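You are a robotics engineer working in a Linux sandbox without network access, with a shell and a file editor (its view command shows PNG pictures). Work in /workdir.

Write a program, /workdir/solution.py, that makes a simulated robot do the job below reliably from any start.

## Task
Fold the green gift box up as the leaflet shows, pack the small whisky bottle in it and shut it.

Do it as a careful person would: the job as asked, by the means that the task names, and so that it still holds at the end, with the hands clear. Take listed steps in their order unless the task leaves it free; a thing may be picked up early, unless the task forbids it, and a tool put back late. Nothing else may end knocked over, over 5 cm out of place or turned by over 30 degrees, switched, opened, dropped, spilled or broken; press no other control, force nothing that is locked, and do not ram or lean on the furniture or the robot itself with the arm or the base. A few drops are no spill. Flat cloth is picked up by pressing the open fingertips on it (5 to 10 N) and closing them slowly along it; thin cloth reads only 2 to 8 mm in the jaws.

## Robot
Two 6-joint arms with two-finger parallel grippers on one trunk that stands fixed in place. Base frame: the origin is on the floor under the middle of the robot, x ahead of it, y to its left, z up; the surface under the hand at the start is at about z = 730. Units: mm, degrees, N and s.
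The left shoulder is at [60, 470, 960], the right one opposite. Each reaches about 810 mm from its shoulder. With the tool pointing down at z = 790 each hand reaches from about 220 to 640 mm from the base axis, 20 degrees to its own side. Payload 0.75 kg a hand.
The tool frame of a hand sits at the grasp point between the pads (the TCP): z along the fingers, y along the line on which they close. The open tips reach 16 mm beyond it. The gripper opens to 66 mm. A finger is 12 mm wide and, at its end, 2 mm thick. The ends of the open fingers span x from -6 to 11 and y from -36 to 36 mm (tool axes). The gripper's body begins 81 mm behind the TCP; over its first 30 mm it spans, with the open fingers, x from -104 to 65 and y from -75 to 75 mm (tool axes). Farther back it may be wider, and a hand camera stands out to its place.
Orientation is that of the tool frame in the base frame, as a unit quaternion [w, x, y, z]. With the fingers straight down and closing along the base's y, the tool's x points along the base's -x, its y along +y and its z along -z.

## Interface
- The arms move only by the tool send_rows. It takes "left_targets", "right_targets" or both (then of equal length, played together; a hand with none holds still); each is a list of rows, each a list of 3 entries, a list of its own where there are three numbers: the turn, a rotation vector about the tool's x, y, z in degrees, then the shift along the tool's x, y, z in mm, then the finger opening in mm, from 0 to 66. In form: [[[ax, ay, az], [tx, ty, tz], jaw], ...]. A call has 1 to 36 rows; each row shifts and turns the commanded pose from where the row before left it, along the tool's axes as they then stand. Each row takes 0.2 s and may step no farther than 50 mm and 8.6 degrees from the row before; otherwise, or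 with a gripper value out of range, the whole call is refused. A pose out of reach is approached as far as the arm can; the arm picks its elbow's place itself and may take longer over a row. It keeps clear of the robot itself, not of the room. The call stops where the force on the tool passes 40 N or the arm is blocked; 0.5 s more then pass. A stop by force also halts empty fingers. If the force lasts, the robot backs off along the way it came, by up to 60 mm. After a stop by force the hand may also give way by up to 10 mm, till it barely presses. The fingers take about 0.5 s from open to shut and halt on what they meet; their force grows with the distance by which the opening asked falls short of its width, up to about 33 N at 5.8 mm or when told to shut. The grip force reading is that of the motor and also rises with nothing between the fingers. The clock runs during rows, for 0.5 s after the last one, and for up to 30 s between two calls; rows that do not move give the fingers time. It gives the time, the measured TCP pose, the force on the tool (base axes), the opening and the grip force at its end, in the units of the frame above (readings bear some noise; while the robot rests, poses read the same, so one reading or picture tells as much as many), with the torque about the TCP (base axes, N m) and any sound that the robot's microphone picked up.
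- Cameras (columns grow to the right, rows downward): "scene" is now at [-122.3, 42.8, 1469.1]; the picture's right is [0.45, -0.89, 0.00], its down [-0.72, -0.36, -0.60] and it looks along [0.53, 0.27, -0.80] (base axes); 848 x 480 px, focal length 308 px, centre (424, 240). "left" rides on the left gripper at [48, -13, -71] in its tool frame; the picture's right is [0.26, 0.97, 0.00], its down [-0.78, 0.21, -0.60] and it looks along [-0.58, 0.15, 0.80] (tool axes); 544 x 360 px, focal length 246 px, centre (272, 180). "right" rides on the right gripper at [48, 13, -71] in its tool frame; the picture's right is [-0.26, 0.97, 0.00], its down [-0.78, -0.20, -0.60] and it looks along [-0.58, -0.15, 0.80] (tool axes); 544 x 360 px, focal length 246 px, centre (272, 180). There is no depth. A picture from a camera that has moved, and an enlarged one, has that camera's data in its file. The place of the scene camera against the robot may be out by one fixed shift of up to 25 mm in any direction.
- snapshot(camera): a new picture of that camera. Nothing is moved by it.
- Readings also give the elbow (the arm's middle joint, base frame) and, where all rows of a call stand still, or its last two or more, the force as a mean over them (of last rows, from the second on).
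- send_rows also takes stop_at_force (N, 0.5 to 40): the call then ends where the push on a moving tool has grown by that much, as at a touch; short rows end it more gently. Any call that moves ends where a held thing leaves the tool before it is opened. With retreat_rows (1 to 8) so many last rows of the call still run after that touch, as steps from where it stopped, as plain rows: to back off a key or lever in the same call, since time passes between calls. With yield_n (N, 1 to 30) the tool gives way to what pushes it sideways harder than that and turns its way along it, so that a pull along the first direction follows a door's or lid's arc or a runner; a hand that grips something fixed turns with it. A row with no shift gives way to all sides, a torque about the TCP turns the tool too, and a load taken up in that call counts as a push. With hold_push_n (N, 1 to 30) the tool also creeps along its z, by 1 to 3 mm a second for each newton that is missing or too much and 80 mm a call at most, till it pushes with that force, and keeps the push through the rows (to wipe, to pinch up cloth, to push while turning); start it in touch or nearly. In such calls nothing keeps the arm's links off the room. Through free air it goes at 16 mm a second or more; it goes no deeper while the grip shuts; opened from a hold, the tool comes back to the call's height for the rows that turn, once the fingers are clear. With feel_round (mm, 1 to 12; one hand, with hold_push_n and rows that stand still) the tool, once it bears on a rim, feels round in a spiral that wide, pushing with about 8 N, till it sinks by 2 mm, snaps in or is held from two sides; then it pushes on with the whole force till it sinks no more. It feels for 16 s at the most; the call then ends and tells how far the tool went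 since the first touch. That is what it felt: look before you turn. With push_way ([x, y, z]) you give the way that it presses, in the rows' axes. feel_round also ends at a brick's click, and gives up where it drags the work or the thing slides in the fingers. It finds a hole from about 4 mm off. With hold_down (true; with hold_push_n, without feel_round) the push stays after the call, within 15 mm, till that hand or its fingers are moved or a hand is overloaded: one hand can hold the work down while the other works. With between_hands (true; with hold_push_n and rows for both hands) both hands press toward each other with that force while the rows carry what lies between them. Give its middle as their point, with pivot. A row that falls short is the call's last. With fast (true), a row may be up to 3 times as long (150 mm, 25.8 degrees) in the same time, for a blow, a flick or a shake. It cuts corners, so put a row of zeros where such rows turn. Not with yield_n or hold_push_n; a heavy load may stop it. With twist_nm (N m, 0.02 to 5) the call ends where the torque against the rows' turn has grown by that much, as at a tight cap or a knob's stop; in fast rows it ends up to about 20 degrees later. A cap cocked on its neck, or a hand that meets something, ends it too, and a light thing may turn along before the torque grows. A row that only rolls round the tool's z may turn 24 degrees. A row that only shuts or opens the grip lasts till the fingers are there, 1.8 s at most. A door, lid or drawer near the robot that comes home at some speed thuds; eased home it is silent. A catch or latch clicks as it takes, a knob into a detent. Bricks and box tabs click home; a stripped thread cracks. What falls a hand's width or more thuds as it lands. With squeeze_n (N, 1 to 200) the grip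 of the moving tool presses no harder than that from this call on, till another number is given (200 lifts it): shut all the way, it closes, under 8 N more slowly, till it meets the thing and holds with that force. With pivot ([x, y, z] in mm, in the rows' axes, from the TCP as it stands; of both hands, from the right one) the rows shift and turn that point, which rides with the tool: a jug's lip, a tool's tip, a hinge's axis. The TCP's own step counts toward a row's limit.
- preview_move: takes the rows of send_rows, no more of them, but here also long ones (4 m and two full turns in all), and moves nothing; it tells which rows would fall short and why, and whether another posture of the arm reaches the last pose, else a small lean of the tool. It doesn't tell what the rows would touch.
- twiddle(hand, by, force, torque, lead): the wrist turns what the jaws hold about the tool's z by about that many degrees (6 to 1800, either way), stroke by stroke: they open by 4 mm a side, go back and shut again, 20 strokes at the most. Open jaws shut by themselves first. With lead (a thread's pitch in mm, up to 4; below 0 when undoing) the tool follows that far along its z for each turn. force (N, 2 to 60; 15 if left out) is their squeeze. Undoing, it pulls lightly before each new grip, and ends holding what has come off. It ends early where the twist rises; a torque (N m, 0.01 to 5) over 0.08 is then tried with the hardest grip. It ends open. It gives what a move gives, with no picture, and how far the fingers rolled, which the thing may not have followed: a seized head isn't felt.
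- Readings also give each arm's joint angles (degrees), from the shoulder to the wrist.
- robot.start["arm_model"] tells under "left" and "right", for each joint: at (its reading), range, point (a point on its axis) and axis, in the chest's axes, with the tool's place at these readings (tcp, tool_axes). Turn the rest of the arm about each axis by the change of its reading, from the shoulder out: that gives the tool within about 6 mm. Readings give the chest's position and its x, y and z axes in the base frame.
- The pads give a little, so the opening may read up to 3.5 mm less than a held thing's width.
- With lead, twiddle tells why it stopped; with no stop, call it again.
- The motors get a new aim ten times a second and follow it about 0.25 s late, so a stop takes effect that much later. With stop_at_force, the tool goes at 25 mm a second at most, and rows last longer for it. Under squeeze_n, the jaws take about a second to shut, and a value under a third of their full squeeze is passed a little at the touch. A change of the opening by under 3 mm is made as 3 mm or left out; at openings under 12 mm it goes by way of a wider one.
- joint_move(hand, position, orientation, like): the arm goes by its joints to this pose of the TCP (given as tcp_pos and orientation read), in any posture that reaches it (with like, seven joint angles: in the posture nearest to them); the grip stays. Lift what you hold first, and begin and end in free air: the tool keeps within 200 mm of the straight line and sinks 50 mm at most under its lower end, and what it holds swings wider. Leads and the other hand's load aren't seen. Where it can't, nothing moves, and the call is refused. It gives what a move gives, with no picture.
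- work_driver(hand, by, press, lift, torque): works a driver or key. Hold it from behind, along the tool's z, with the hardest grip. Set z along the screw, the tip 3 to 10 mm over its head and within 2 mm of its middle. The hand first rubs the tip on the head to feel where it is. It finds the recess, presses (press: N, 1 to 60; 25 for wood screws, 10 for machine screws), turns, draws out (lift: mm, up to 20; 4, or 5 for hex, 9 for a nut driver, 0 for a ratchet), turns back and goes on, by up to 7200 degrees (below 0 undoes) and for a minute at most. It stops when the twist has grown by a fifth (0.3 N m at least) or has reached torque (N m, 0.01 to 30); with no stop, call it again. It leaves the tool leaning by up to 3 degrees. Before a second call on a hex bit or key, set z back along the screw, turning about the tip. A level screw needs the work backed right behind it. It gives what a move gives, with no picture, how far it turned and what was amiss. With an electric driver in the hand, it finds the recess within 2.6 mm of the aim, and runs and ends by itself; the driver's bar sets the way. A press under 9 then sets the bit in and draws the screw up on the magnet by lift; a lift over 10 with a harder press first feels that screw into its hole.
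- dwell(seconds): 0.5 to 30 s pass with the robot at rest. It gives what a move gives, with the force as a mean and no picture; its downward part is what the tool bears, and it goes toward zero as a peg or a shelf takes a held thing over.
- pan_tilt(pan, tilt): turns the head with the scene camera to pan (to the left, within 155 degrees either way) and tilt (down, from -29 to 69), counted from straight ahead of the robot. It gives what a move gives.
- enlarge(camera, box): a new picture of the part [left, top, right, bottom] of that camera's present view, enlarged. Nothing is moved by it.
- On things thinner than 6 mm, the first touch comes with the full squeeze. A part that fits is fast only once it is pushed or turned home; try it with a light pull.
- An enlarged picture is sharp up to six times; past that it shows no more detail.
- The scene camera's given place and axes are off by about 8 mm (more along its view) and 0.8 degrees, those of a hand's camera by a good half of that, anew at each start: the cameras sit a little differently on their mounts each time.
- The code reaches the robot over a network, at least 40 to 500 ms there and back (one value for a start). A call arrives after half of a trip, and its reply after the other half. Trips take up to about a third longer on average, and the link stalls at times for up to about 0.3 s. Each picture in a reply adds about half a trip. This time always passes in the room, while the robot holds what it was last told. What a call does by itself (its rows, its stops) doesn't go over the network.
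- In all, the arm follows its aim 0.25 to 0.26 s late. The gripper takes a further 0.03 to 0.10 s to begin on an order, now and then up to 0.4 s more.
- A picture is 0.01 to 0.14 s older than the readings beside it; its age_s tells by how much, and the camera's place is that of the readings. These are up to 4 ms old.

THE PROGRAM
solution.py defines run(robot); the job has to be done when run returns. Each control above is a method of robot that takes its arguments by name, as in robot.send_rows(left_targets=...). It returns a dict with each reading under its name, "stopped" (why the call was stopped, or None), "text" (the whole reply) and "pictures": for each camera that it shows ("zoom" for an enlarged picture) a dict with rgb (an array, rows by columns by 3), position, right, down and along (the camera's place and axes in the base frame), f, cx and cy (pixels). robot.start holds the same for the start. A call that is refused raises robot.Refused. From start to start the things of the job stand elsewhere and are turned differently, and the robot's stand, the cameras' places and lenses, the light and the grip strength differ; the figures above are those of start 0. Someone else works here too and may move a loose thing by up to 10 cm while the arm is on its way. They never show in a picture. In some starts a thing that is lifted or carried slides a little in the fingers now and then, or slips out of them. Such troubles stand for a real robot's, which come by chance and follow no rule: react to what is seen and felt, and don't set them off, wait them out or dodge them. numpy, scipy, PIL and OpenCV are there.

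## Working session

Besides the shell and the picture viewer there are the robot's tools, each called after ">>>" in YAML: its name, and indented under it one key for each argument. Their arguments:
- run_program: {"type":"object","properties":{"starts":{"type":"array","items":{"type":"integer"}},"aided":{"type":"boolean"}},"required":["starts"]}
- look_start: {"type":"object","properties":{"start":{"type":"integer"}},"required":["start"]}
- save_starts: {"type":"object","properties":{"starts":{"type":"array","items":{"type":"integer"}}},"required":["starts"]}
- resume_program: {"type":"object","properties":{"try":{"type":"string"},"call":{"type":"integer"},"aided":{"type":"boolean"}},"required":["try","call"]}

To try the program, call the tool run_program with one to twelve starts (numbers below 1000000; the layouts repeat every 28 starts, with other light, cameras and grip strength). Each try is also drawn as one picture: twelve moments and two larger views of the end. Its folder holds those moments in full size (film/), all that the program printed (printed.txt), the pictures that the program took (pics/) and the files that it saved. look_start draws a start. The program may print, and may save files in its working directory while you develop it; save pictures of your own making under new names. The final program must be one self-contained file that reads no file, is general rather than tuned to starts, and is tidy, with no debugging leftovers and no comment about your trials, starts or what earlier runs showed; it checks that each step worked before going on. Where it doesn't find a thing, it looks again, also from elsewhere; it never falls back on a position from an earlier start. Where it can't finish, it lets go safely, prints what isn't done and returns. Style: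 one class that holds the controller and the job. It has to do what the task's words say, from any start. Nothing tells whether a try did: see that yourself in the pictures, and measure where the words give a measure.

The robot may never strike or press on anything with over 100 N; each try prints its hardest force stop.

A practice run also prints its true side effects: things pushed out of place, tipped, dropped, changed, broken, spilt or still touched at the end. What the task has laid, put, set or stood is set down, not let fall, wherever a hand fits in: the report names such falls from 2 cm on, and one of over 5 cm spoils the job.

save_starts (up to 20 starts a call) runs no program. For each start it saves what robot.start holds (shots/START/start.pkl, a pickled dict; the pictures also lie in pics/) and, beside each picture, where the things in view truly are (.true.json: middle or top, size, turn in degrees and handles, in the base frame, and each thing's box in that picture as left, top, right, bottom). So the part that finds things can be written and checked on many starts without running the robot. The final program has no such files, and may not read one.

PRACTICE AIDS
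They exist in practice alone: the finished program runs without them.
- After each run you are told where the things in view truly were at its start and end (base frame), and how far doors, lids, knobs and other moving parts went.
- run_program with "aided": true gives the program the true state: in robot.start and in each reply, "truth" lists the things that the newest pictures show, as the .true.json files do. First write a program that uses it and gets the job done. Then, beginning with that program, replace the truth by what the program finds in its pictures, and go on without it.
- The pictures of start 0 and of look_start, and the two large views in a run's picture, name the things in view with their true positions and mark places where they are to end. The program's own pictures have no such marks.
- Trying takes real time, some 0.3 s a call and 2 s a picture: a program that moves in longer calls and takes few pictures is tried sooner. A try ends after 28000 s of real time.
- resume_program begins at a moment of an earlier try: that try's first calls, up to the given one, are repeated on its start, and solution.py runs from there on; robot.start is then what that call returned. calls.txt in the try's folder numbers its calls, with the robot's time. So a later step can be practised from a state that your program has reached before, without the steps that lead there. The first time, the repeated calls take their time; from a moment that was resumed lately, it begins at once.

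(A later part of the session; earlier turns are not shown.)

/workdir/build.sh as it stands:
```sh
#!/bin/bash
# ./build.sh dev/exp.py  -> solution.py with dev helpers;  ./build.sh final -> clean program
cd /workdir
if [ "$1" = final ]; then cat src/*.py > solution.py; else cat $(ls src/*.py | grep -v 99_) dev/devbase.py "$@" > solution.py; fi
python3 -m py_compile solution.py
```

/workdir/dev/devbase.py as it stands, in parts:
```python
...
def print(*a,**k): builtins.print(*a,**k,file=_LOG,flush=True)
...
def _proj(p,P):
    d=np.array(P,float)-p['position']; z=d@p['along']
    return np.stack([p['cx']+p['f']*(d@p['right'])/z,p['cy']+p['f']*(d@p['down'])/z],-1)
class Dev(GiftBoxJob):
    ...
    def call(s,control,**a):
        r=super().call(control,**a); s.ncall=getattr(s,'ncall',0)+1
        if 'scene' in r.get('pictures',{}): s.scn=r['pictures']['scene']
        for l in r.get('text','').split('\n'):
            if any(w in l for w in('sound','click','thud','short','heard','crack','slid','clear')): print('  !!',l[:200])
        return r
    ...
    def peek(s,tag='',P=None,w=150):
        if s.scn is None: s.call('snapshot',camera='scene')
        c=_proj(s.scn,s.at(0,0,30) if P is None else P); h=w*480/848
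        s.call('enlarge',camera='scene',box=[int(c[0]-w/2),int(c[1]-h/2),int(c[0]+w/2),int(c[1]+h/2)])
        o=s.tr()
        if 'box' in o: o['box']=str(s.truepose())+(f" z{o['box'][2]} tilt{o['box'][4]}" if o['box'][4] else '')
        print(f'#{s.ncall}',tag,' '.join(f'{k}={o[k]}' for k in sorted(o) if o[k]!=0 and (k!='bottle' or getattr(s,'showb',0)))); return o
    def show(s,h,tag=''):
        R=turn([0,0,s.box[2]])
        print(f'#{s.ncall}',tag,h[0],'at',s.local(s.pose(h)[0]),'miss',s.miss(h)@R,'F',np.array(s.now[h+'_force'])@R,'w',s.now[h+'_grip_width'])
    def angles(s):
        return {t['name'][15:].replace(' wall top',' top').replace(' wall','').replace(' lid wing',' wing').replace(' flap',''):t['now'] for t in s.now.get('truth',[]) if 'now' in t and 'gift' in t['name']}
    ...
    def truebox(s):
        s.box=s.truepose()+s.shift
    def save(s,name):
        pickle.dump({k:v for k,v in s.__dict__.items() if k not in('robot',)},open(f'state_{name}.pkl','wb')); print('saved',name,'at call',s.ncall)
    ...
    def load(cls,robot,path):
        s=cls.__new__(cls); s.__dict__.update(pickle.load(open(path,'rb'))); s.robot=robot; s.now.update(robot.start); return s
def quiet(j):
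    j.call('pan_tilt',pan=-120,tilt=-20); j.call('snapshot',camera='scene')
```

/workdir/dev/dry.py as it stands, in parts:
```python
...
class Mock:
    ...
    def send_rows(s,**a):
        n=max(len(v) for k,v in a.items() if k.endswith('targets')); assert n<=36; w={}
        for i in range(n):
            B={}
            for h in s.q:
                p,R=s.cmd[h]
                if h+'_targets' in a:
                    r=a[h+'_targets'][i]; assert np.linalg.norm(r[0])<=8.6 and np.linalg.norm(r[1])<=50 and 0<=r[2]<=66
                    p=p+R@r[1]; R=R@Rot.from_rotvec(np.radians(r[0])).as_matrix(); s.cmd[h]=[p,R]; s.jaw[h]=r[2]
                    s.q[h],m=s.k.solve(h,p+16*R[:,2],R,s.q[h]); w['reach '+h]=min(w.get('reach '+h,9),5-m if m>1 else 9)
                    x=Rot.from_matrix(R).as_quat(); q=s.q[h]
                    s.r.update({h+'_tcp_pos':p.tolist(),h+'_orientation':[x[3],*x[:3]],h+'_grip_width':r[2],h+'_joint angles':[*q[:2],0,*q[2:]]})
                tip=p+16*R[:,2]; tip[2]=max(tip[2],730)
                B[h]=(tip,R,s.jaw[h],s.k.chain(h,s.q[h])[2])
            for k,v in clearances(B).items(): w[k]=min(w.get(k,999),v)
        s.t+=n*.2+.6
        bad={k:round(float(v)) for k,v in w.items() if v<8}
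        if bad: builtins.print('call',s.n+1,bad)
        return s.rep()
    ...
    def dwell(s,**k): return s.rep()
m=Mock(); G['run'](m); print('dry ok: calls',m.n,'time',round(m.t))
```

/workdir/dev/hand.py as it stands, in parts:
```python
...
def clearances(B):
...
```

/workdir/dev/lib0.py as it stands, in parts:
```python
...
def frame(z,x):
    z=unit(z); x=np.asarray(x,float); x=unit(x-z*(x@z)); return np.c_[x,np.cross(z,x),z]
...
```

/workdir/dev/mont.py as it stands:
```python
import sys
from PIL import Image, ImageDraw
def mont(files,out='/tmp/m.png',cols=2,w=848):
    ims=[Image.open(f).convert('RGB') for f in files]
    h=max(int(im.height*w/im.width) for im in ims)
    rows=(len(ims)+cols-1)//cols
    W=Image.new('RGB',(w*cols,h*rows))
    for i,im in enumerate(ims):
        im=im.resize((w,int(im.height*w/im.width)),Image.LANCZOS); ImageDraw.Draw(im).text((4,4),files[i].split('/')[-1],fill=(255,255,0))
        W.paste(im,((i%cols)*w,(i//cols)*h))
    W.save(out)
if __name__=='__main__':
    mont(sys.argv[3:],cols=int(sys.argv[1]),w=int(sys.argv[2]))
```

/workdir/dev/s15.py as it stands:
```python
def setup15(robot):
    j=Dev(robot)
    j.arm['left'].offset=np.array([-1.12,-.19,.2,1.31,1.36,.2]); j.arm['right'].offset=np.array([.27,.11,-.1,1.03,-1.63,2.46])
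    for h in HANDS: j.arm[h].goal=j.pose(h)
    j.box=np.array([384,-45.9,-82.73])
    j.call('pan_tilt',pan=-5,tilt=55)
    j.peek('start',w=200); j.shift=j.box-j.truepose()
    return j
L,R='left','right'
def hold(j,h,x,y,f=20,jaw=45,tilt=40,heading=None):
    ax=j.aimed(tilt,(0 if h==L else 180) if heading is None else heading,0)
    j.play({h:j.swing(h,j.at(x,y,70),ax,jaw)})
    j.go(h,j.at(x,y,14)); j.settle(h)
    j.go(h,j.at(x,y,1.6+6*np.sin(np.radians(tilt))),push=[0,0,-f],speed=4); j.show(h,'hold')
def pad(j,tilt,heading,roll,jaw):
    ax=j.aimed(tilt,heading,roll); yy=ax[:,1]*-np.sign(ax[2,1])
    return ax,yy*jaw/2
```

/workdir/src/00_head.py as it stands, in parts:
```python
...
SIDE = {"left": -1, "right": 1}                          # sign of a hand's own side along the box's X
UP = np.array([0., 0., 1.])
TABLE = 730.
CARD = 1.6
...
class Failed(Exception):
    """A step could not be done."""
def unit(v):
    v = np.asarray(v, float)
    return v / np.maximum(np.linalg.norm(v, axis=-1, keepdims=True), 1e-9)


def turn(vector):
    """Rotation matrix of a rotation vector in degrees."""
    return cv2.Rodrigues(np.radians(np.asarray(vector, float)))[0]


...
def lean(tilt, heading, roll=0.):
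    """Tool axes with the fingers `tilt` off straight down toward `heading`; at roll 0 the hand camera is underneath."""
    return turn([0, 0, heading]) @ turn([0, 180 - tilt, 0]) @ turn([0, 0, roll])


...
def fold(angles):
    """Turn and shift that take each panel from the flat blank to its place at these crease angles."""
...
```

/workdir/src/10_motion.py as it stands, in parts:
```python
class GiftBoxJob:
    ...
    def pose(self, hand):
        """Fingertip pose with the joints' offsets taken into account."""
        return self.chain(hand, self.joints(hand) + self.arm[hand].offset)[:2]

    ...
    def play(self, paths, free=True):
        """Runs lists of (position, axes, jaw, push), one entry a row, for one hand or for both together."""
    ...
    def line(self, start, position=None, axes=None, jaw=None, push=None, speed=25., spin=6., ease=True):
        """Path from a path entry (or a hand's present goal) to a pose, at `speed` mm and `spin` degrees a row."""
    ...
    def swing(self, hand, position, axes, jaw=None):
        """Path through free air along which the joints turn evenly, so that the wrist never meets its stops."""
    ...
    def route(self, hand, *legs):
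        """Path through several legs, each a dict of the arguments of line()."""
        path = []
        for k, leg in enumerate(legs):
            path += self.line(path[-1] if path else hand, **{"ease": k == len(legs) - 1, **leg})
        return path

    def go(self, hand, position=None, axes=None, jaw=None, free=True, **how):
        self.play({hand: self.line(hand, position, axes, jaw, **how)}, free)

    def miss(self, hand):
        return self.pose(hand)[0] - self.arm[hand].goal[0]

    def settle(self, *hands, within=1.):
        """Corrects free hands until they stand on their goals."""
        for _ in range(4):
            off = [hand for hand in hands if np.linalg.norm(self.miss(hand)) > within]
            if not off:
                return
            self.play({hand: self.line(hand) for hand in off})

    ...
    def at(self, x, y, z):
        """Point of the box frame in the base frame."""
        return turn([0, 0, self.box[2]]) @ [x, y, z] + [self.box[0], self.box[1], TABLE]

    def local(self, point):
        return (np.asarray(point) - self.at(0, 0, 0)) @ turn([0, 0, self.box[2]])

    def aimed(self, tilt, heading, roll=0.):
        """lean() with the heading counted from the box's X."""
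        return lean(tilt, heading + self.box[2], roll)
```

```bash
cd /workdir && ./ll; rm -f /tmp/m.png; python3 dev/mont.py 3 560 $(ls $(ls -d runs/* | tail -1)/pics/*zoom.png | head -10 | tail -6)
```

```text
#3 start box=[382.5 -50.2 -83.6]
#6 hold l at [-1.6 19.6 5.4] miss [-1.6 -0.4 0.8] F [-4.7 -2.3 12.3] w 59.8
#7 held box=[382.9 -50.7 -83.5]
#8 dragged l at [5.9 8.9 5.6] miss [ 6.5 -10.8 1. ] F [5.9 1.6 5.2] w 60.2
#9 dragged box=[392.9 -16.8 -88.3]
#11 up box=[393.4 -14.2 -88.3]
#16 hold l at [10.2 24.1 6.4] miss [-1.8 -0.9 1. ] F [-7.4 -7.3 27. ] w 40.3
#17 held box=[393.4 -14.1 -88.3]
saved h at call 17
== 20 3 3
#21 pushed [ 45.7 -92.9 0.9] box=[393.4 -14.1 -88.3]
#23 lifted [ 50.1 -81.5 8.8] F=1.1 box=[393.5 -14.1 -88.3]
#25 off [ 44.1 -100.2 8.8] F=1.1 box=[393.5 -14.1 -88.3]
== 20 3 3
#29 pushed [ 45.7 -93. 0.7] F=1.1 box=[393.7 -14.3 -88.2]
#31 lifted [ 45.7 -92.7 4.8] F=6.8 box=[393.7 -14.3 -88.2]
#33 off [ 45.1 -98.6 8.1] F=0.4 box=[393.8 -14.3 -88.2]
#35 flat [ 46.2 -99.4 14. ] box=[393.8 -14.3 -88.2]
== 20 5 3
#38 pushed [ 45.5 -92.6 0.8] box=[393.9 -14.4 -88.1] ebL=0.1 oL=0.1
#40 lifted [ 53.2 -72.6 10.7] box=[393.9 -14.3 -88.1] ebL=0.1 oL=0.1
#42 off [ 46.2 -98.9 7.7] box=[393.9 -14.3 -88.1] ebL=0.1 oL=0.1
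== 20 3 8
#48 pushed [ 44.2 -92.9 0.8] box=[393.9 -14.4 -88. ] ebL=0.1 oL=0.1
#50 lifted [ 48.7 -80.3 10. ] F=1.4 box=[394.1 -14.4 -88. ] ebL=0.1 oL=0.1
#52 off [ 43.9 -98.8 9.5] F=1.4 box=[394.1 -14.4 -88. ] ebL=0.1 oL=0.1
== 30 4 3
#55 pushed [ 44.7 -93.1 1.3] F=1.2 box=[394.1 -14.4 -88. ] ebL=0.1 oL=0.1
#57 lifted [ 52.4 -79.5 11. ] F=0.4 box=[394.3 -14.3 -87.9] ebL=0.1 oL=0.1
#59 off [ 44.4 -100.2 10.7] F=0.4 box=[394.3 -14.3 -87.9] ebL=0.1 oL=0.1
== 30 4 3
#63 pushed [ 44.6 -92.7 1.3] F=0.3 box=[394.5 -14.3 -87.8] ebL=0.1 oL=0.1
#65 lifted [ 52.4 -78.2 9.6] box=[394.5 -14.3 -87.8] ebL=0.1 oL=0.1
#67 off [ 45.8 -98.4 8.5] box=[394.6 -14.4 -87.7] ebL=0.1 oL=0.1
== 10 4 4
#73 pushed [ 44.9 -92.8 0.4] box=[394.7 -14.4 -87.7] ebL=0.1 oL=0.1
#75 lifted [ 48.1 -78.8 9.5] F=1.0 box=[394.7 -14.4 -87.7] ebL=0.1 oL=0.1
#77 off [ 45.1 -100.5 7.5] F=1.0 box=[394.7 -14.4 -87.7] ebL=0.1 oL=0.1
== 10 4 4
#80 pushed [ 44.9 -92.7 0.3] F=0.9 box=[394.7 -14.4 -87.7] ebL=0.1 oL=0.1
#82 lifted [ 45.1 -92.7 3.6] F=6.2 box=[394.7 -14.4 -87.7] ebL=0.1 oL=0.1
#84 off [ 44.1 -100.3 8. ] box=[394.8 -14.4 -87.7] ebL=0.1 oL=0.1
#86 flat [ 45.5 -100.1 14.6] box=[394.8 -14.4 -87.7] ebL=0.1 oL=0.1
```

View /tmp/m.png

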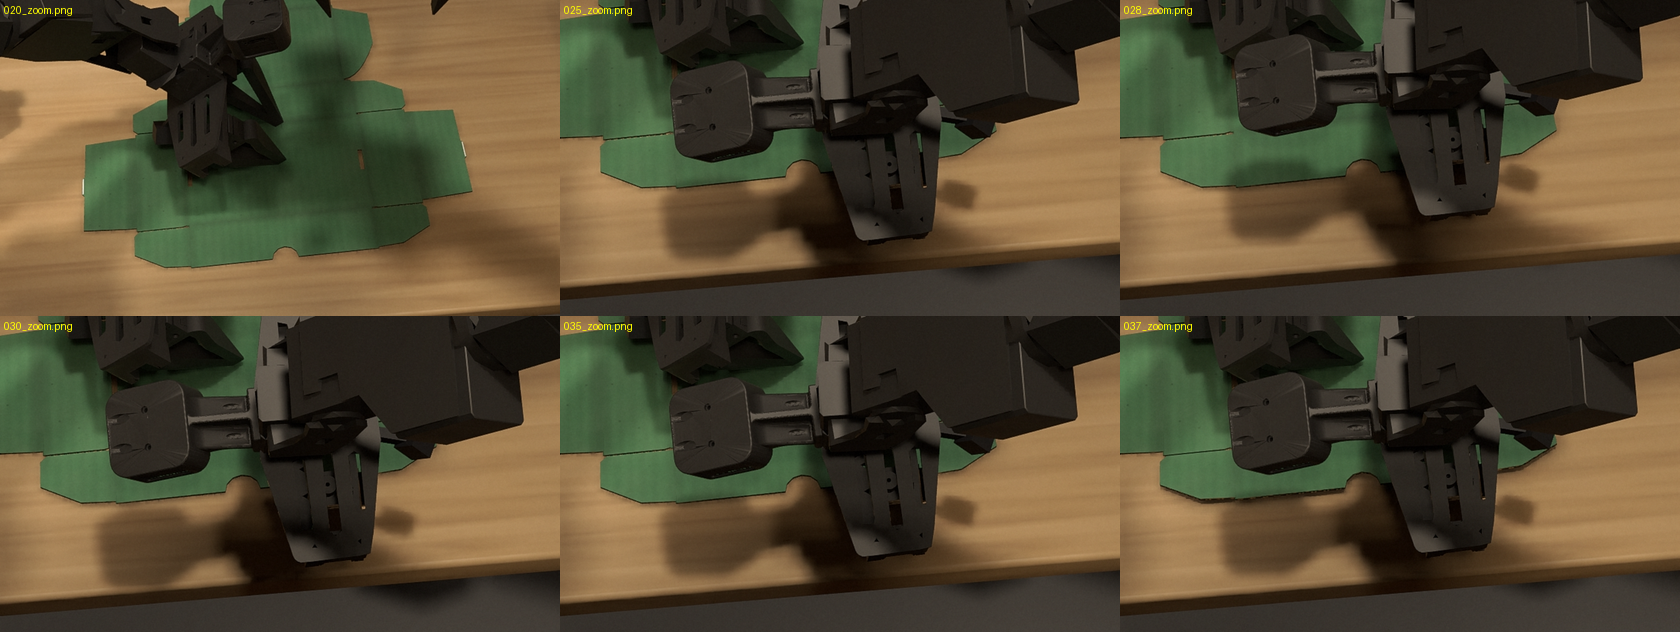

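```bash
cd /workdir && cat > dev/e11.py <<'EOF'
def run(robot):
    j=Dev.load(robot,'/workdir/runs/017_start15/state_h.pkl'); at=j.at
    X=45; jaw=30; first=True
    def F():
        c=_proj(j.scn,at(-20,-40,0)); j.call('enlarge',camera='scene',box=[int(c[0]-80),int(c[1]-45),int(c[0]+80),int(c[1]+45)]); return j.angles().get('front')
    for tilt,f,v,dn in((20,2,3,1),(20,3,3,1),(15,2,3,1),(15,3,3,1),(10,2,3,1),(10,3,3,1),(15,2.5,1.2,1),(15,2.5,7,1),(15,3,3,3)):
        ax,off=pad(j,tilt,90,-90,jaw); lift=1.6*np.sin(np.radians(tilt)); out=[]
        P=lambda y,z: at(X,y,z+lift)-off
        E=lambda: j.local(j.pose(R)[0]+off)
        if first: j.play({R:j.swing(R,P(-98,60),ax,jaw)}); first=False
        for k in range(6):
            Rb=turn([0,0,j.box[2]])
            j.go(R,P(-96.5,6),ax); j.settle(R)
            j.play({R:j.route(R,dict(position=P(-96,0),push=[0,0,-dn-.5],speed=3),dict(position=P(-92.4,0),push=Rb@[0,f,-dn],speed=1.5),dict(push=Rb@[0,f,-dn/2]))}); y0=E()[1]
            j.play({R:j.route(R,dict(position=P(-91.5,7),push=Rb@[0,f,0],speed=v,ease=False))}); a=F(); out.append(f'{a:.1f}({y0+92.4:.0f},{E()[1]-y0:.0f})')
            j.go(R,P(-100,8),speed=5,free=False)
            if a>3:
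                j.play({R:j.route(R,dict(position=P(-100,14)),dict(position=P(-84,14)),dict(position=P(-84,1.6),push=[0,0,-2],speed=4),dict(position=P(-84,14),speed=6),dict(position=P(-100,14)))},free=False)
        j.truebox(); print(tilt,f,v,dn,*out)
    quiet(j)
EOF
./build.sh dev/s15.py dev/e11.py && python3 dev/dry.py runs/017_start15/state_h.pkl | tail -2
```

```text
call 389 {'hands': 1}
dry ok: calls 393 time 374
```

>>> resume_program:
  try: "017_start15"
  call: 17
  aided: true

```text
start 15: the program ran to its end; ended at 540 s after 353 calls; force stops 0; side effects: gift box is still touched; picture: runs/018_start15/film.png
truly, at the start (base frame, mm): green gift box middle [382.0, -50.0, 731.0], turned -83.0 degrees; small whisky bottle middle [469.0, 257.0, 796.0], turned 32.0 degrees; green gift box inside top [386.0, -50.0, 732.0], turned -83.0 degrees; green gift box front wall middle [311.0, -58.0, 731.0], turned to 0.0 degrees (shut 90.0, open 0.0); green gift box right front ear middle [324.0, -158.0, 731.0], turned to -0.0 degrees (shut 90.0, open 0.0); green gift box right outer wall middle [394.0, -152.0, 731.0], turned to -0.0 degrees (shut 90.0, open 0.0); green gift box right wall top middle [397.0, -175.0, 731.0], turned to 0.0 degrees (shut 90.0, open 0.0); green gift box left inner wall middle [366.0, 97.0, 731.0], turned to 0.0 degrees (shut 90.0, open 0.0); green gift box right inner wall middle [399.0, -197.0, 731.0], turned to 0.0 degrees (shut 90.0, open 0.0); green gift box back wall middle [454.0, -42.0, 731.0], turned to -0.0 degrees (shut 90.0, open 0.0); green gift box left wall top middle [368.0, 74.0, 731.0], turned to 0.0 degrees (shut 90.0, open 0.0); green gift box left front ear middle [301.0, 41.0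, 731.0], turned to -0.0 degrees (shut 90.0, open 0.0); green gift box right back ear middle [464.0, -142.0, 731.0], turned to 0.0 degrees (shut 90.0, open 0.0); green gift box left outer wall middle [371.0, 51.0, 731.0], turned to -0.0 degrees (shut 90.0, open 0.0); end post middle [496.0, 405.0, 753.0], turned 90.0 degrees; green gift box left back ear middle [441.0, 57.0, 731.0], turned to 0.0 degrees (shut 90.0, open 0.0)
truly, at the end (base frame, mm): green gift box middle [395.0, -15.0, 731.0], turned -88.0 degrees; small whisky bottle middle [469.0, 257.0, 796.0], turned 32.0 degrees; green gift box inside top [399.0, -15.0, 732.0], turned -88.0 degrees; green gift box back wall middle [467.0, -12.0, 731.0], turned to 0.0 degrees (shut 90.0, open 0.0); green gift box front wall middle [324.0, -18.0, 731.0], turned to 0.0 degrees (shut 90.0, open 0.0); green gift box right front ear middle [329.0, -118.0, 731.0], turned to 0.0 degrees (shut 90.0, open 0.0); green gift box left outer wall middle [392.0, 87.0, 731.0], turned to 0.0 degrees (shut 90.0, open 0.0); green gift box right outer wall middle [399.0, -117.0, 731.0], turned to 0.0 degrees (shut 90.0, open 0.0); green gift box left back ear middle [462.0, 87.0, 731.0], turned to 0.0 degrees (shut 90.0, open 0.0); green gift box right back ear middle [470.0, -112.0, 731.0], turned to 0.0 degrees (shut 90.0, open 0.0); green gift box lid middle [538.0, -10.0, 731.0], turned to -0.0 degrees (shut 90.0, open 0.0); green gift box right wall top middle [400.0, -140.0, 731.0], turned to -0.0 degrees (shut 90.0, open 0.0); green gift box left wall top middle [391.0, 110.0, 731.0], turned to -0.0 degrees (shut 90.0, open 0.0); green gift box right inner wall middle [401.0, -163.0, 731.0], turned to -0.0 degrees (shut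 90.0, open 0.0); green gift box left front ear middle [321.0, 82.0, 731.0], turned to 0.0 degrees (shut 90.0, open 0.0); green gift box left lid wing middle [538.0, 78.0, 731.0], turned to 0.0 degrees (shut 90.0, open 0.0)
truly, parts that move: green gift box front wall turns from 90 (shut) to 0 (open) degrees: 0 at the start, 0 to 8.4 on the way, 0 at the end; green gift box right front ear turns from 90 (shut) to 0 (open) degrees: -0 at the start, -0 to -0 on the way, 0 at the end; green gift box right outer wall turns from 90 (shut) to 0 (open) degrees: -0 at the start, -0 to -0 on the way, 0 at the end; green gift box right wall top turns from 90 (shut) to 0 (open) degrees: 0 at the start, 0 to 0 on the way, -0 at the end; green gift box left inner wall turns from 90 (shut) to 0 (open) degrees: 0 at the start, 0 to 0 on the way, -0 at the end; green gift box right inner wall turns from 90 (shut) to 0 (open) degrees: 0 at the start, 0 to 0 on the way, -0 at the end; green gift box back wall turns from 90 (shut) to 0 (open) degrees: -0 at the start, -0 to -0 on the way, 0 at the end; green gift box left wall top turns from 90 (shut) to 0 (open) degrees: 0 at the start, 0 to 0 on the way, -0 at the end
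```

```bash
cd /workdir && ./ll
```

```text
20 2 3 1 1.2(-1,7) 0.5(-1,0) 0.4(-2,8) 0.4(-3,10) 0.4(-1,8) 0.5(-0,10)
20 3 3 1 1.2(-0,15) 0.6(-0,7) 1.2(-1,12) 7.7(-1,0) 0.8(-0,13) 0.3(-1,11)
15 2 3 1 1.1(-1,9) 7.7(-1,0) 0.5(-1,9) 1.0(-1,7) 7.3(-1,0) 0.6(-0,7)
15 3 3 1 5.6(-0,0) 6.4(-0,0) 0.5(-0,12) 7.3(-0,0) 1.1(0,13) 6.7(0,-0)
10 2 3 1 0.7(-1,9) 0.6(-1,9) 0.5(-2,10) 8.4(-1,0) 0.8(-1,8) 8.0(-1,0)
10 3 3 1 7.1(-1,1) 7.5(-1,1) 4.9(-0,-0) 6.0(-1,0) 0.8(-1,4) 7.1(-0,1)
15 2.5 1.2 1 1.0(-1,12) 4.7(-1,0) 5.2(-1,0) 1.2(-1,9) 7.2(-0,1) 1.0(-0,11)
15 2.5 7 1 6.6(-1,0) 0.4(-1,11) 0.4(-1,6) 0.3(-1,1) 0.8(-1,6) 0.6(-1,9)
15 3 3 3 6.6(-1,1) 7.2(-1,0) 1.2(-1,14) 8.1(-0,0) 1.2(-0,13) 7.9(-1,0)
```

```bash
cd /workdir
cat > dev/e12.py <<'EOF'
def run(robot):
    j=Dev.load(robot,'/workdir/runs/015_start15/state_c.pkl'); at=j.at; j.shift=np.array([1.5,4.3,.9])
    pk=lambda t:j.peek(t,at(90,0,30),200)
    j.go(R,at(130,0,60)); j.go(R,at(150,0,150),j.aimed(0,180,0)); j.go(R,at(62,0,110)); j.go(R,at(62,0,75)); pk('in')
    # push the inner wall outward: bends all three creases backwards
    for x,z in((100,72),(120,62),(135,45)):
        j.go(R,at(x,0,z),speed=5,free=False); pk(f'out {x}'); j.show(R)
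    j.go(R,at(80,0,70),speed=8,free=False); j.go(R,at(66,0,75),speed=8,free=False); pk('rel')
    j.go(R,at(66,0,34),free=False)
    for th in(45,20,0):
        a=np.radians(th); j.play({R:j.route(R,*[dict(position=at(80.8+34*np.cos(np.radians(t))-6*np.sin(np.radians(t)),0,2+34*np.sin(np.radians(t))),speed=6) for t in range(90,th-1,-5)])},free=False); pk(f'back {th}'); j.show(R)
        j.play({R:j.route(R,dict(position=at(95,0,30),speed=8),dict(position=at(66,0,34),speed=8))},free=False); pk('rel')
    quiet(j)
EOF
./build.sh dev/s15.py dev/e12.py && python3 dev/dry.py runs/015_start15/state_c.pkl | tail -12
```

```text
call 4 {'hands': 1}
call 6 {'hands': 2}
call 12 {'hands': 6}
call 13 {'hands': 1}
call 15 {'hands': 1}
call 16 {'hands': 1}
call 18 {'hands': 0}
call 20 {'hands': 1}
call 22 {'hands': 0}
call 24 {'hands': 1}
call 26 {'hands': 0}
dry ok: calls 29 time 37
```

```bash
cd /workdir && sed -i 's|    j.go(R,at(130,0,60)); j.go(R,at(150,0,150),j.aimed(0,180,0))|    j.go(L,at(-33,0,30),free=False); hold(j,L,-65,0,16,60,45)\n    j.go(R,at(130,0,60)); j.go(R,at(150,0,150),j.aimed(0,180,90))|' dev/e12.py && ./build.sh dev/s15.py dev/e12.py && python3 dev/dry.py runs/015_start15/state_c.pkl | tail -12
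```

```text
call 1 {'tees right': 0}
call 2 {'tees right': 0}
call 3 {'tees right': 0}
call 4 {'tees right': 0}
call 5 {'tees right': 0}
call 6 {'tees right': 0}
call 7 {'tees right': 0}
call 8 {'tees right': 0}
call 9 {'tees right': 0}
call 10 {'tees right': 1}
dry ok: calls 37 time 48
```

>>> resume_program:
  try: "015_start15"
  call: 159
  aided: true

```text
start 15: the program ran to its end; ended at 274 s after 37 calls; force stops 0; side effects: gift box is still touched; picture: runs/019_start15/film.png
truly, at the start (base frame, mm): green gift box middle [382.0, -50.0, 731.0], turned -83.0 degrees; small whisky bottle middle [469.0, 257.0, 796.0], turned 32.0 degrees; green gift box inside top [386.0, -50.0, 732.0], turned -83.0 degrees; green gift box front wall middle [311.0, -58.0, 731.0], turned to 0.0 degrees (shut 90.0, open 0.0); green gift box right front ear middle [324.0, -158.0, 731.0], turned to -0.0 degrees (shut 90.0, open 0.0); green gift box right outer wall middle [394.0, -152.0, 731.0], turned to -0.0 degrees (shut 90.0, open 0.0); green gift box right wall top middle [397.0, -175.0, 731.0], turned to 0.0 degrees (shut 90.0, open 0.0); green gift box left inner wall middle [366.0, 97.0, 731.0], turned to 0.0 degrees (shut 90.0, open 0.0); green gift box right inner wall middle [399.0, -197.0, 731.0], turned to 0.0 degrees (shut 90.0, open 0.0); green gift box back wall middle [454.0, -42.0, 731.0], turned to -0.0 degrees (shut 90.0, open 0.0); green gift box left wall top middle [368.0, 74.0, 731.0], turned to 0.0 degrees (shut 90.0, open 0.0); green gift box left front ear middle [301.0, 41.0, 731.0], turned to -0.0 degrees (shut 90.0, open 0.0); green gift box right back ear middle [464.0, -142.0, 731.0], turned to 0.0 degrees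 (shut 90.0, open 0.0); green gift box left outer wall middle [371.0, 51.0, 731.0], turned to -0.0 degrees (shut 90.0, open 0.0); end post middle [496.0, 405.0, 753.0], turned 90.0 degrees; green gift box left back ear middle [441.0, 57.0, 731.0], turned to 0.0 degrees (shut 90.0, open 0.0)
truly, at the end (base frame, mm): green gift box middle [382.0, -47.0, 731.0], turned -83.0 degrees; green gift box inside top [386.0, -47.0, 732.0], turned -83.0 degrees; green gift box left outer wall middle [369.0, 54.0, 731.0], turned to 0.0 degrees (shut 90.0, open 0.0); green gift box right outer wall middle [395.0, -147.0, 740.0], turned to 24.7 degrees (shut 90.0, open 0.0); green gift box left wall top middle [366.0, 77.0, 731.0], turned to -0.0 degrees (shut 90.0, open 0.0); green gift box right wall top middle [398.0, -168.0, 750.0], turned to -0.6 degrees (shut 90.0, open 0.0); green gift box left back ear middle [439.0, 61.0, 731.0], turned to 0.0 degrees (shut 90.0, open 0.0); green gift box left inner wall middle [363.0, 99.0, 731.0], turned to -0.0 degrees (shut 90.0, open 0.0); green gift box right inner wall middle [401.0, -188.0, 759.0], turned to 0.1 degrees (shut 90.0, open 0.0); green gift box left front ear middle [299.0, 43.0, 731.0], turned to 0.0 degrees (shut 90.0, open 0.0); green gift box right front ear middle [325.0, -156.0, 731.0], turned to 0.0 degrees (shut 90.0, open 0.0); green gift box right back ear middle [465.0, -137.0, 731.0], turned to 0.1 degrees (shut 90.0, open 0.0); green gift box back wall middle [454.0, -38.0, 731.0], turned to -0.0 degrees (shut 90.0, open 0.0); green gift box front wall middle [311.0, -57.0, 731.0], turned to 0.1 degrees (shut 90.0, open 0.0); green gift box left lid wing middle [515.0, 58.0, 731.0], turned to 0.0 degrees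 (shut 90.0, open 0.0); green gift box right lid wing middle [538.0, -115.0, 731.0], turned to 0.0 degrees (shut 90.0, open 0.0)
truly, parts that move: green gift box front wall turns from 90 (shut) to 0 (open) degrees: 0 at the start, 0 to 0.1 on the way, 0.1 at the end; green gift box right front ear turns from 90 (shut) to 0 (open) degrees: -0 at the start, -0 to -0 on the way, 0 at the end; green gift box right outer wall turns from 90 (shut) to 0 (open) degrees: -0 at the start, -0 to 148 on the way, 24.7 at the end; green gift box right wall top turns from 90 (shut) to 0 (open) degrees: 0 at the start, -0.6 to 5.8 on the way, -0.6 at the end; green gift box left inner wall turns from 90 (shut) to 0 (open) degrees: 0 at the start, 0 to 0 on the way, -0 at the end; green gift box right inner wall turns from 90 (shut) to 0 (open) degrees: 0 at the start, 0 to 5.6 on the way, 0.1 at the end; green gift box back wall turns from 90 (shut) to 0 (open) degrees: -0 at the start, -0 to -0 on the way, -0 at the end; green gift box left wall top turns from 90 (shut) to 0 (open) degrees: 0 at the start, 0 to 0 on the way, -0 at the end
```

```bash
cd /workdir && ./ll
```

```text
#167 hold l at [-66.6 0.7 7.3] miss [-1.6 0.7 1.4] F [-11.3 -6. 26. ] w 60.5
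#172 in F=0.1 box=[381.4 -46.8 -82.7] ebR=0.1 iR=1.8 oR=80 tR=1.3
#174 out 100 F=0.1 box=[381.4 -46.8 -82.7] ebR=0.1 iR=1.2 oR=69 tR=0.8
#174 r at [100.6 0.2 71.3] miss [ 0.6 0.2 -0.7] F [-5.5 4.8 -2. ] w 0.0
#176 out 120 F=0.1 box=[381.5 -46.7 -82.7] ebR=0.1 iR=0.7 oR=54 tR=0.2
#176 r at [119.8 0.5 62.9] miss [-0.2 0.5 0.9] F [-5.6 5.8 -2.7] w 0.0
#178 out 135 F=0.1 box=[381.6 -46.7 -82.7] ebR=0.1 iR=0.1 oR=37 tR=-0.6
#178 r at [135.1 0.7 46.7] miss [0.1 0.7 1.7] F [-2.1 0.8 1.7] w 0.0
#181 rel F=0.1 box=[381.7 -47.1 -82.6] ebR=0.1 iR=0.1 oR=60 tR=-0.6
#184 back 45 F=0.1 box=[381.7 -47.2 -82.6] ebR=0.1 iR=0.1 oR=46 tR=-0.6
#184 r at [100.3 0.9 27.3] miss [-0.3 0.9 1.3] F [-4.9 5.9 -2.4] w 0.0
#186 rel F=0.1 box=[381.9 -47.2 -82.7] ebR=0.1 iR=0.1 oR=60 tR=-0.6
#188 back 20 F=0.1 box=[382.1 -47.2 -82.7] ebR=0.1 iR=0.1 oR=19 tR=-0.6
#188 r at [112.1 -0. 13.9] miss [ 1.4 -0. 0.3] F [-0.4 -1.3 2.5] w 0.0
#190 rel F=0.1 box=[382.2 -47.3 -82.6] ebR=0.1 iR=0.1 oR=43 tR=-0.6
#192 back 0 F=0.1 box=[382.3 -47.3 -82.6] ebR=0.1 iR=0.1 oR=0.7 tR=-0.6
#192 r at [114.7 0.9 2.4] miss [-0.1 0.9 0.4] F [-0.5 1.1 3. ] w 0.0
#194 rel F=0.1 box=[382.3 -47.5 -82.5] ebR=0.1 iR=0.1 oR=25 tR=-0.6
```

```bash
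cd /workdir
python3 - <<'EOF'
import pickle,numpy as np,cv2
ims=[]
for k in (4,6,15,18,26,1):
    p=pickle.load(open(f'shots/{k}/start.pkl','rb'))['pictures']['scene']
    xs=np.arange(800,100,-2.);ys=np.arange(520,-520,-2.)
    P=np.stack([*np.meshgrid(xs,ys,indexing='ij'),np.full((len(xs),len(ys)),730.)],-1); d=P-p['position']; z=d@p['along']
    im=cv2.remap(p['rgb'],(p['cx']+p['f']*(d@p['right'])/z).astype('f4'),(p['cy']+p['f']*(d@p['down'])/z).astype('f4'),cv2.INTER_CUBIC)
    for x in range(200,800,100): cv2.line(im,(0,(800-x)//2),(520,(800-x)//2),(255,255,255),1); cv2.putText(im,str(x),(0,(800-x)//2),0,.4,(255,255,0))
    for y in range(-400,500,100): cv2.line(im,((520-y)//2,0),((520-y)//2,350),(200,200,255),1); cv2.putText(im,str(y),((520-y)//2,345),0,.4,(255,255,0))
    cv2.putText(im,f'#{k}',(240,20),0,.7,(0,255,255),2); ims.append(im)
cv2.imwrite('/tmp/m.png',np.vstack([np.hstack(ims[:3]),np.hstack(ims[3:])])[...,::-1])
EOF
```

```text
(no output)
```

View /tmp/m.png

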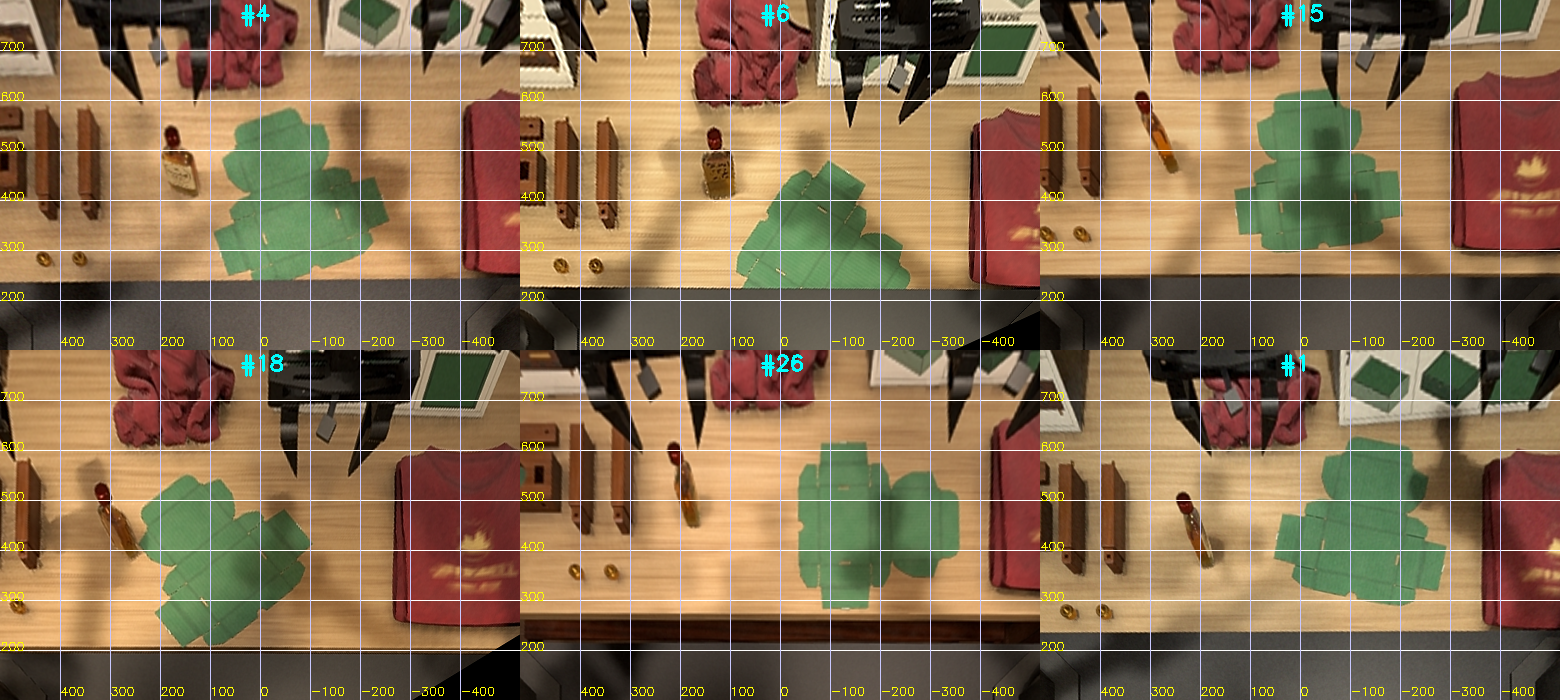

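```bash
cd /workdir && cat > src/30_hands.py <<'EOF'

    # ---------------------------------------------------------------- ways of using a hand

    def spot(self, panel, x, y, out, angles):
        """Base-frame place of the flat blank's point (x, y), `out` mm off the panel's outer face, at these angles."""
        rot, shift = fold(angles)[panel]
        return self.at(*(rot @ [x, y, -out] + shift))

    def way(self, x, y, z):
        """Direction of the box frame in the base frame."""
        return turn([0, 0, self.box[2]]) @ [x, y, z]

    @staticmethod
    def lower_pad(point, axes, jaw):
        """Where a hand stands when the end of its lower finger's pad is at the point."""
        return point + axes[:, 1] * np.sign(axes[2, 1]) * jaw / 2

    def approach(self, hand, position, axes, jaw, *more):
        """Swings a free hand to a pose, goes on through more points and settles on the last."""
        path = self.swing(hand, position, axes, jaw)
        for k, point in enumerate(more):
            path += self.line(path[-1], point, speed=20., ease=k == len(more) - 1)
        self.play({hand: path})
        self.settle(hand)

    def withdraw(self, hand, *shifts):
        """Takes a hand off the work by these steps along the box's axes, and up to where it waits."""
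        position, axes = self.pose(hand)
        self.arm[hand].goal = position, axes
        steps = position + np.cumsum([self.way(*shift) for shift in shifts], axis=0)
        self.play({hand: self.route(hand, *[dict(position=step, speed=20. if k else 8.) for k, step in enumerate(steps)])},
                  free=False)
        side = -SIDE[hand]
        self.play({hand: self.swing(hand, np.array([370., 250. * side, TABLE + 210]), lean(20, -70 * side))})

    def hold(self, hand, x, y, axes, jaw=60., force=22.):
        """Presses the blank on the table with both open fingertips."""
        self.approach(hand, self.at(x, y, 14) - 130 * axes[:, 2], axes, jaw, self.at(x, y, 14))
        self.go(hand, self.at(x, y, CARD + 6 * abs(axes[2, 0])), push=[0, 0, -force], speed=4.)

    def bear(self, hand, way, within=.7):
        """Pushes harder or less hard along a direction until a loaded hand stands on its goal."""
        for _ in range(5):
            short = -self.miss(hand) @ way
            if abs(short) < within:
                return
            self.go(hand, push=self.arm[hand].push + np.clip(.7 * short, -3, 3) * way)

    def pry(self, hand, x, y, heading, roll, jaw):
        """Gets a finger's pad under the edge of a flat flap at (x, y), pushing along `heading`, and lifts it a little.

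        The first stroke mostly slips over the edge but leaves a gap, into which the next one gets."""
        axes, inward = self.aimed(12, heading, roll), self.way(*turn([0, 0, heading])[:, 0])
        edge = self.lower_pad(self.at(x, y, .3), axes, jaw)
        self.approach(hand, edge - 30 * inward + 90 * UP, axes, jaw, edge - 5 * inward + 8 * UP)
        for attempt in range(10):
            gap = 4 + attempt // 2
            self.go(hand, edge - gap * inward + 6 * UP)
            self.settle(hand)
            self.play({hand: self.route(hand, dict(position=edge - gap * inward, push=-2.5 * UP, speed=3.),
                                        dict(position=edge, push=3.3 * inward - 1.5 * UP, speed=1.5),
                                        dict(push=3.3 * inward - .7 * UP))})
            touch = self.pose(hand)[0]
            self.go(hand, edge + inward + 7 * UP, push=3 * inward, speed=2.5, ease=False)
            moved = self.pose(hand)[0] - touch
            print('pry', attempt, self.local(touch - edge + self.at(x, y, 0)), moved @ turn([0, 0, self.box[2]]))
            if moved @ inward < 2.5 and moved[2] > 2.5:
                return axes
            self.go(hand, edge - 8 * inward + 9 * UP, speed=5., free=False)
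        raise Failed("no finger got under the flap")

    def drag(self, hand, x, y, axes, jaw, goal):
        """Slides the box to the pose `goal` under the open fingertips."""
        self.hold(hand, x, y, axes, jaw, force=9.)
        grip, own = self.local(self.pose(hand)[0]), turn([0, 0, -self.box[2]]) @ axes
        grip[2] = self.arm[hand].goal[0][2] - TABLE
        self.box = np.array(goal, float)
        way = unit(self.at(*grip) - self.pose(hand)[0]) * [1, 1, 0]
        path = self.line(hand, push=2.5 * way - 9 * UP)
        path += self.line(path[-1], self.at(*grip), turn([0, 0, goal[2]]) @ own, push=path[-1][3], speed=10., spin=3.)
        self.play({hand: path})
        self.go(hand, push=-9 * UP)
EOF
cat > src/40_walls.py <<'EOF'

    # ---------------------------------------------------------------- front and back walls

    def raise_front(self):
        """Lifts the front wall and bends it well past upright, since the crease springs back by about half."""
        hand, x, jaw = "left", 32., 28.
        self.pry(hand, x, -92.4, 90, -90, jaw)
        path = []
        for angle in np.r_[15:160:5, 162]:
            axes = self.aimed(np.interp(angle, [15, 100], [12, 25]), 90, -90)
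            point = self.spot("front", x, np.interp(angle, [60, 100], [-92.4, -85]), 0, {"front": angle})
            inward, across = turn([-angle, 0, 0])[:, 1:].T
            push = np.interp(angle, [15, 50, 80], [3, 2, 0]) * inward + angle / 60 * across
            path.append((self.lower_pad(point, axes, jaw), axes, jaw, self.way(*push)))
        self.play({hand: path})
        self.bear(hand, -UP)
        self.peek('front max'); self.show(hand)
        self.play({hand: [(*entry[:3], np.zeros(3)) for entry in path[-2:10:-2]]}, free=False)
        self.withdraw(hand, (0, -20, 10), (0, -20, 80))

    def lift_back(self):
        """Lifts the lid by its far end until the back wall stays half up."""
        hand, jaw = "right", 50.
        self.pry(hand, 0, 228.7, -90, 90, jaw)
        stations = [(227, 14, 20, 1.5), (222, 17, 32, 1), (210, 20, 45, .5), (195, 24, 50, .5)]
        for y, z, tilt, push in stations:
            axes = self.aimed(tilt, -90, 90)
            self.go(hand, self.lower_pad(self.at(0, y, z), axes, jaw), axes, push=self.way(0, -push, 0), speed=3., spin=3.)
            self.peek(f'under {y}',self.at(0,150,20)); self.show(hand)
        path = []
        for angle in range(10, 86, 3):
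            axes = self.aimed(np.interp(angle, [10, 85], [50, 35]), -90, 90)
            point = self.spot("lid", 0, 195, 0, {"back": angle, "lid": np.interp(angle, [0, 25, 50, 85], [0, 17, 18, 28])})
            path.append((self.lower_pad(point, axes, jaw), axes, jaw, np.zeros(3)))
        for k in range(0, len(path), 9):
            self.play({hand: path[k:k + 9]}, free=False); self.peek('lift', self.at(0,80,60)); self.show(hand)
        self.play({hand: path[-2:4:-2]}, free=False)
        self.withdraw(hand, (0, 60, 10), (0, 10, 60))
EOF
cat >> dev/devbase.py <<'EOF'
def locate(s,tag='',w=200):
    s.peek(tag,s.at(0,30,20),w); s.truebox()
Dev.locate=locate
EOF
sed -i 's/def peek(s,tag=.., *P=None,w=150)/def peek(s,tag="",P=None,w=190)/' dev/devbase.py
cat > dev/e13.py <<'EOF'
def run(robot):
    j=setup15(robot); at=j.at
    j.withdraw(R,(0,0,5)); j.withdraw(L,(0,0,5))
    j.drag(L,0,20,j.aimed(20,80,0),60,(400,15,-180)); j.show(L,'dragged'); j.withdraw(L,(0,0,40)); j.locate('P2')
    j.save('p2')
    j.hold(R,32,38,j.aimed(45,-90,0),50); j.locate('held')
    j.raise_front(); j.withdraw(R,(0,0,40)); j.locate('front up'); j.save('front')
    j.hold(L,0,5,j.aimed(22,90,180),60); j.locate('held')
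    j.lift_back(); j.locate('back'); j.save('back')
    quiet(j)
EOF
python3 - <<'EOF'
d=open('/workdir/dev/dry.py').read()
d=d.replace("m=Mock(); G['run'](m)","G['Dev'].truebox=lambda s:None\nm=Mock(); G['run'](m)")
d=d.replace("                tip=p+16*R[:,2]; tip[2]=max(tip[2],730)","                tip=p+16*R[:,2]; tip[2]=max(tip[2],730)")
d=d.replace("G['Dev'].truebox=lambda s:None","""G['Dev'].truebox=lambda s:None
_row=G['GiftBoxJob'].row
def row(s,h,position,axes,jaw,push):
    a=s.arm[h]; a.bias=a.bias*0; a.band=a.band*0; return _row(s,h,position,axes,jaw,push*0+1e-9*push)
G['GiftBoxJob'].row=row""")
open('/workdir/dev/dry.py','w').write(d)
EOF
./build.sh dev/s15.py dev/e13.py && python3 dev/dry.py 15 | tail -22
```

```text
Traceback (most recent call last):
  File "/workdir/dev/dry.py", line 51, in <module>
    m=Mock(); G['run'](m); print('dry ok: calls',m.n,'time',round(m.t))
              ~~~~~~~~^^^
  File "solution.py", line 509, in run
    j.hold(L,0,5,j.aimed(22,90,180),60); j.locate('held')
    ~~~~~~^^^^^^^^^^^^^^^^^^^^^^^^^^^^^
  File "solution.py", line 342, in hold
    self.approach(hand, self.at(x, y, 14) - 130 * axes[:, 2], axes, jaw, self.at(x, y, 14))
    ~~~~~~~~~~~~~^^^^^^^^^^^^^^^^^^^^^^^^^^^^^^^^^^^^^^^^^^^^^^^^^^^^^^^^^^^^^^^^^^^^^^^^^^
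  File "solution.py", line 324, in approach
    path = self.swing(hand, position, axes, jaw)
  File "solution.py", line 261, in swing
    raise Failed(f"the {hand} hand cannot reach {np.round(position)}")
sol.Failed: the left hand cannot reach [400.  59. 865.]
```

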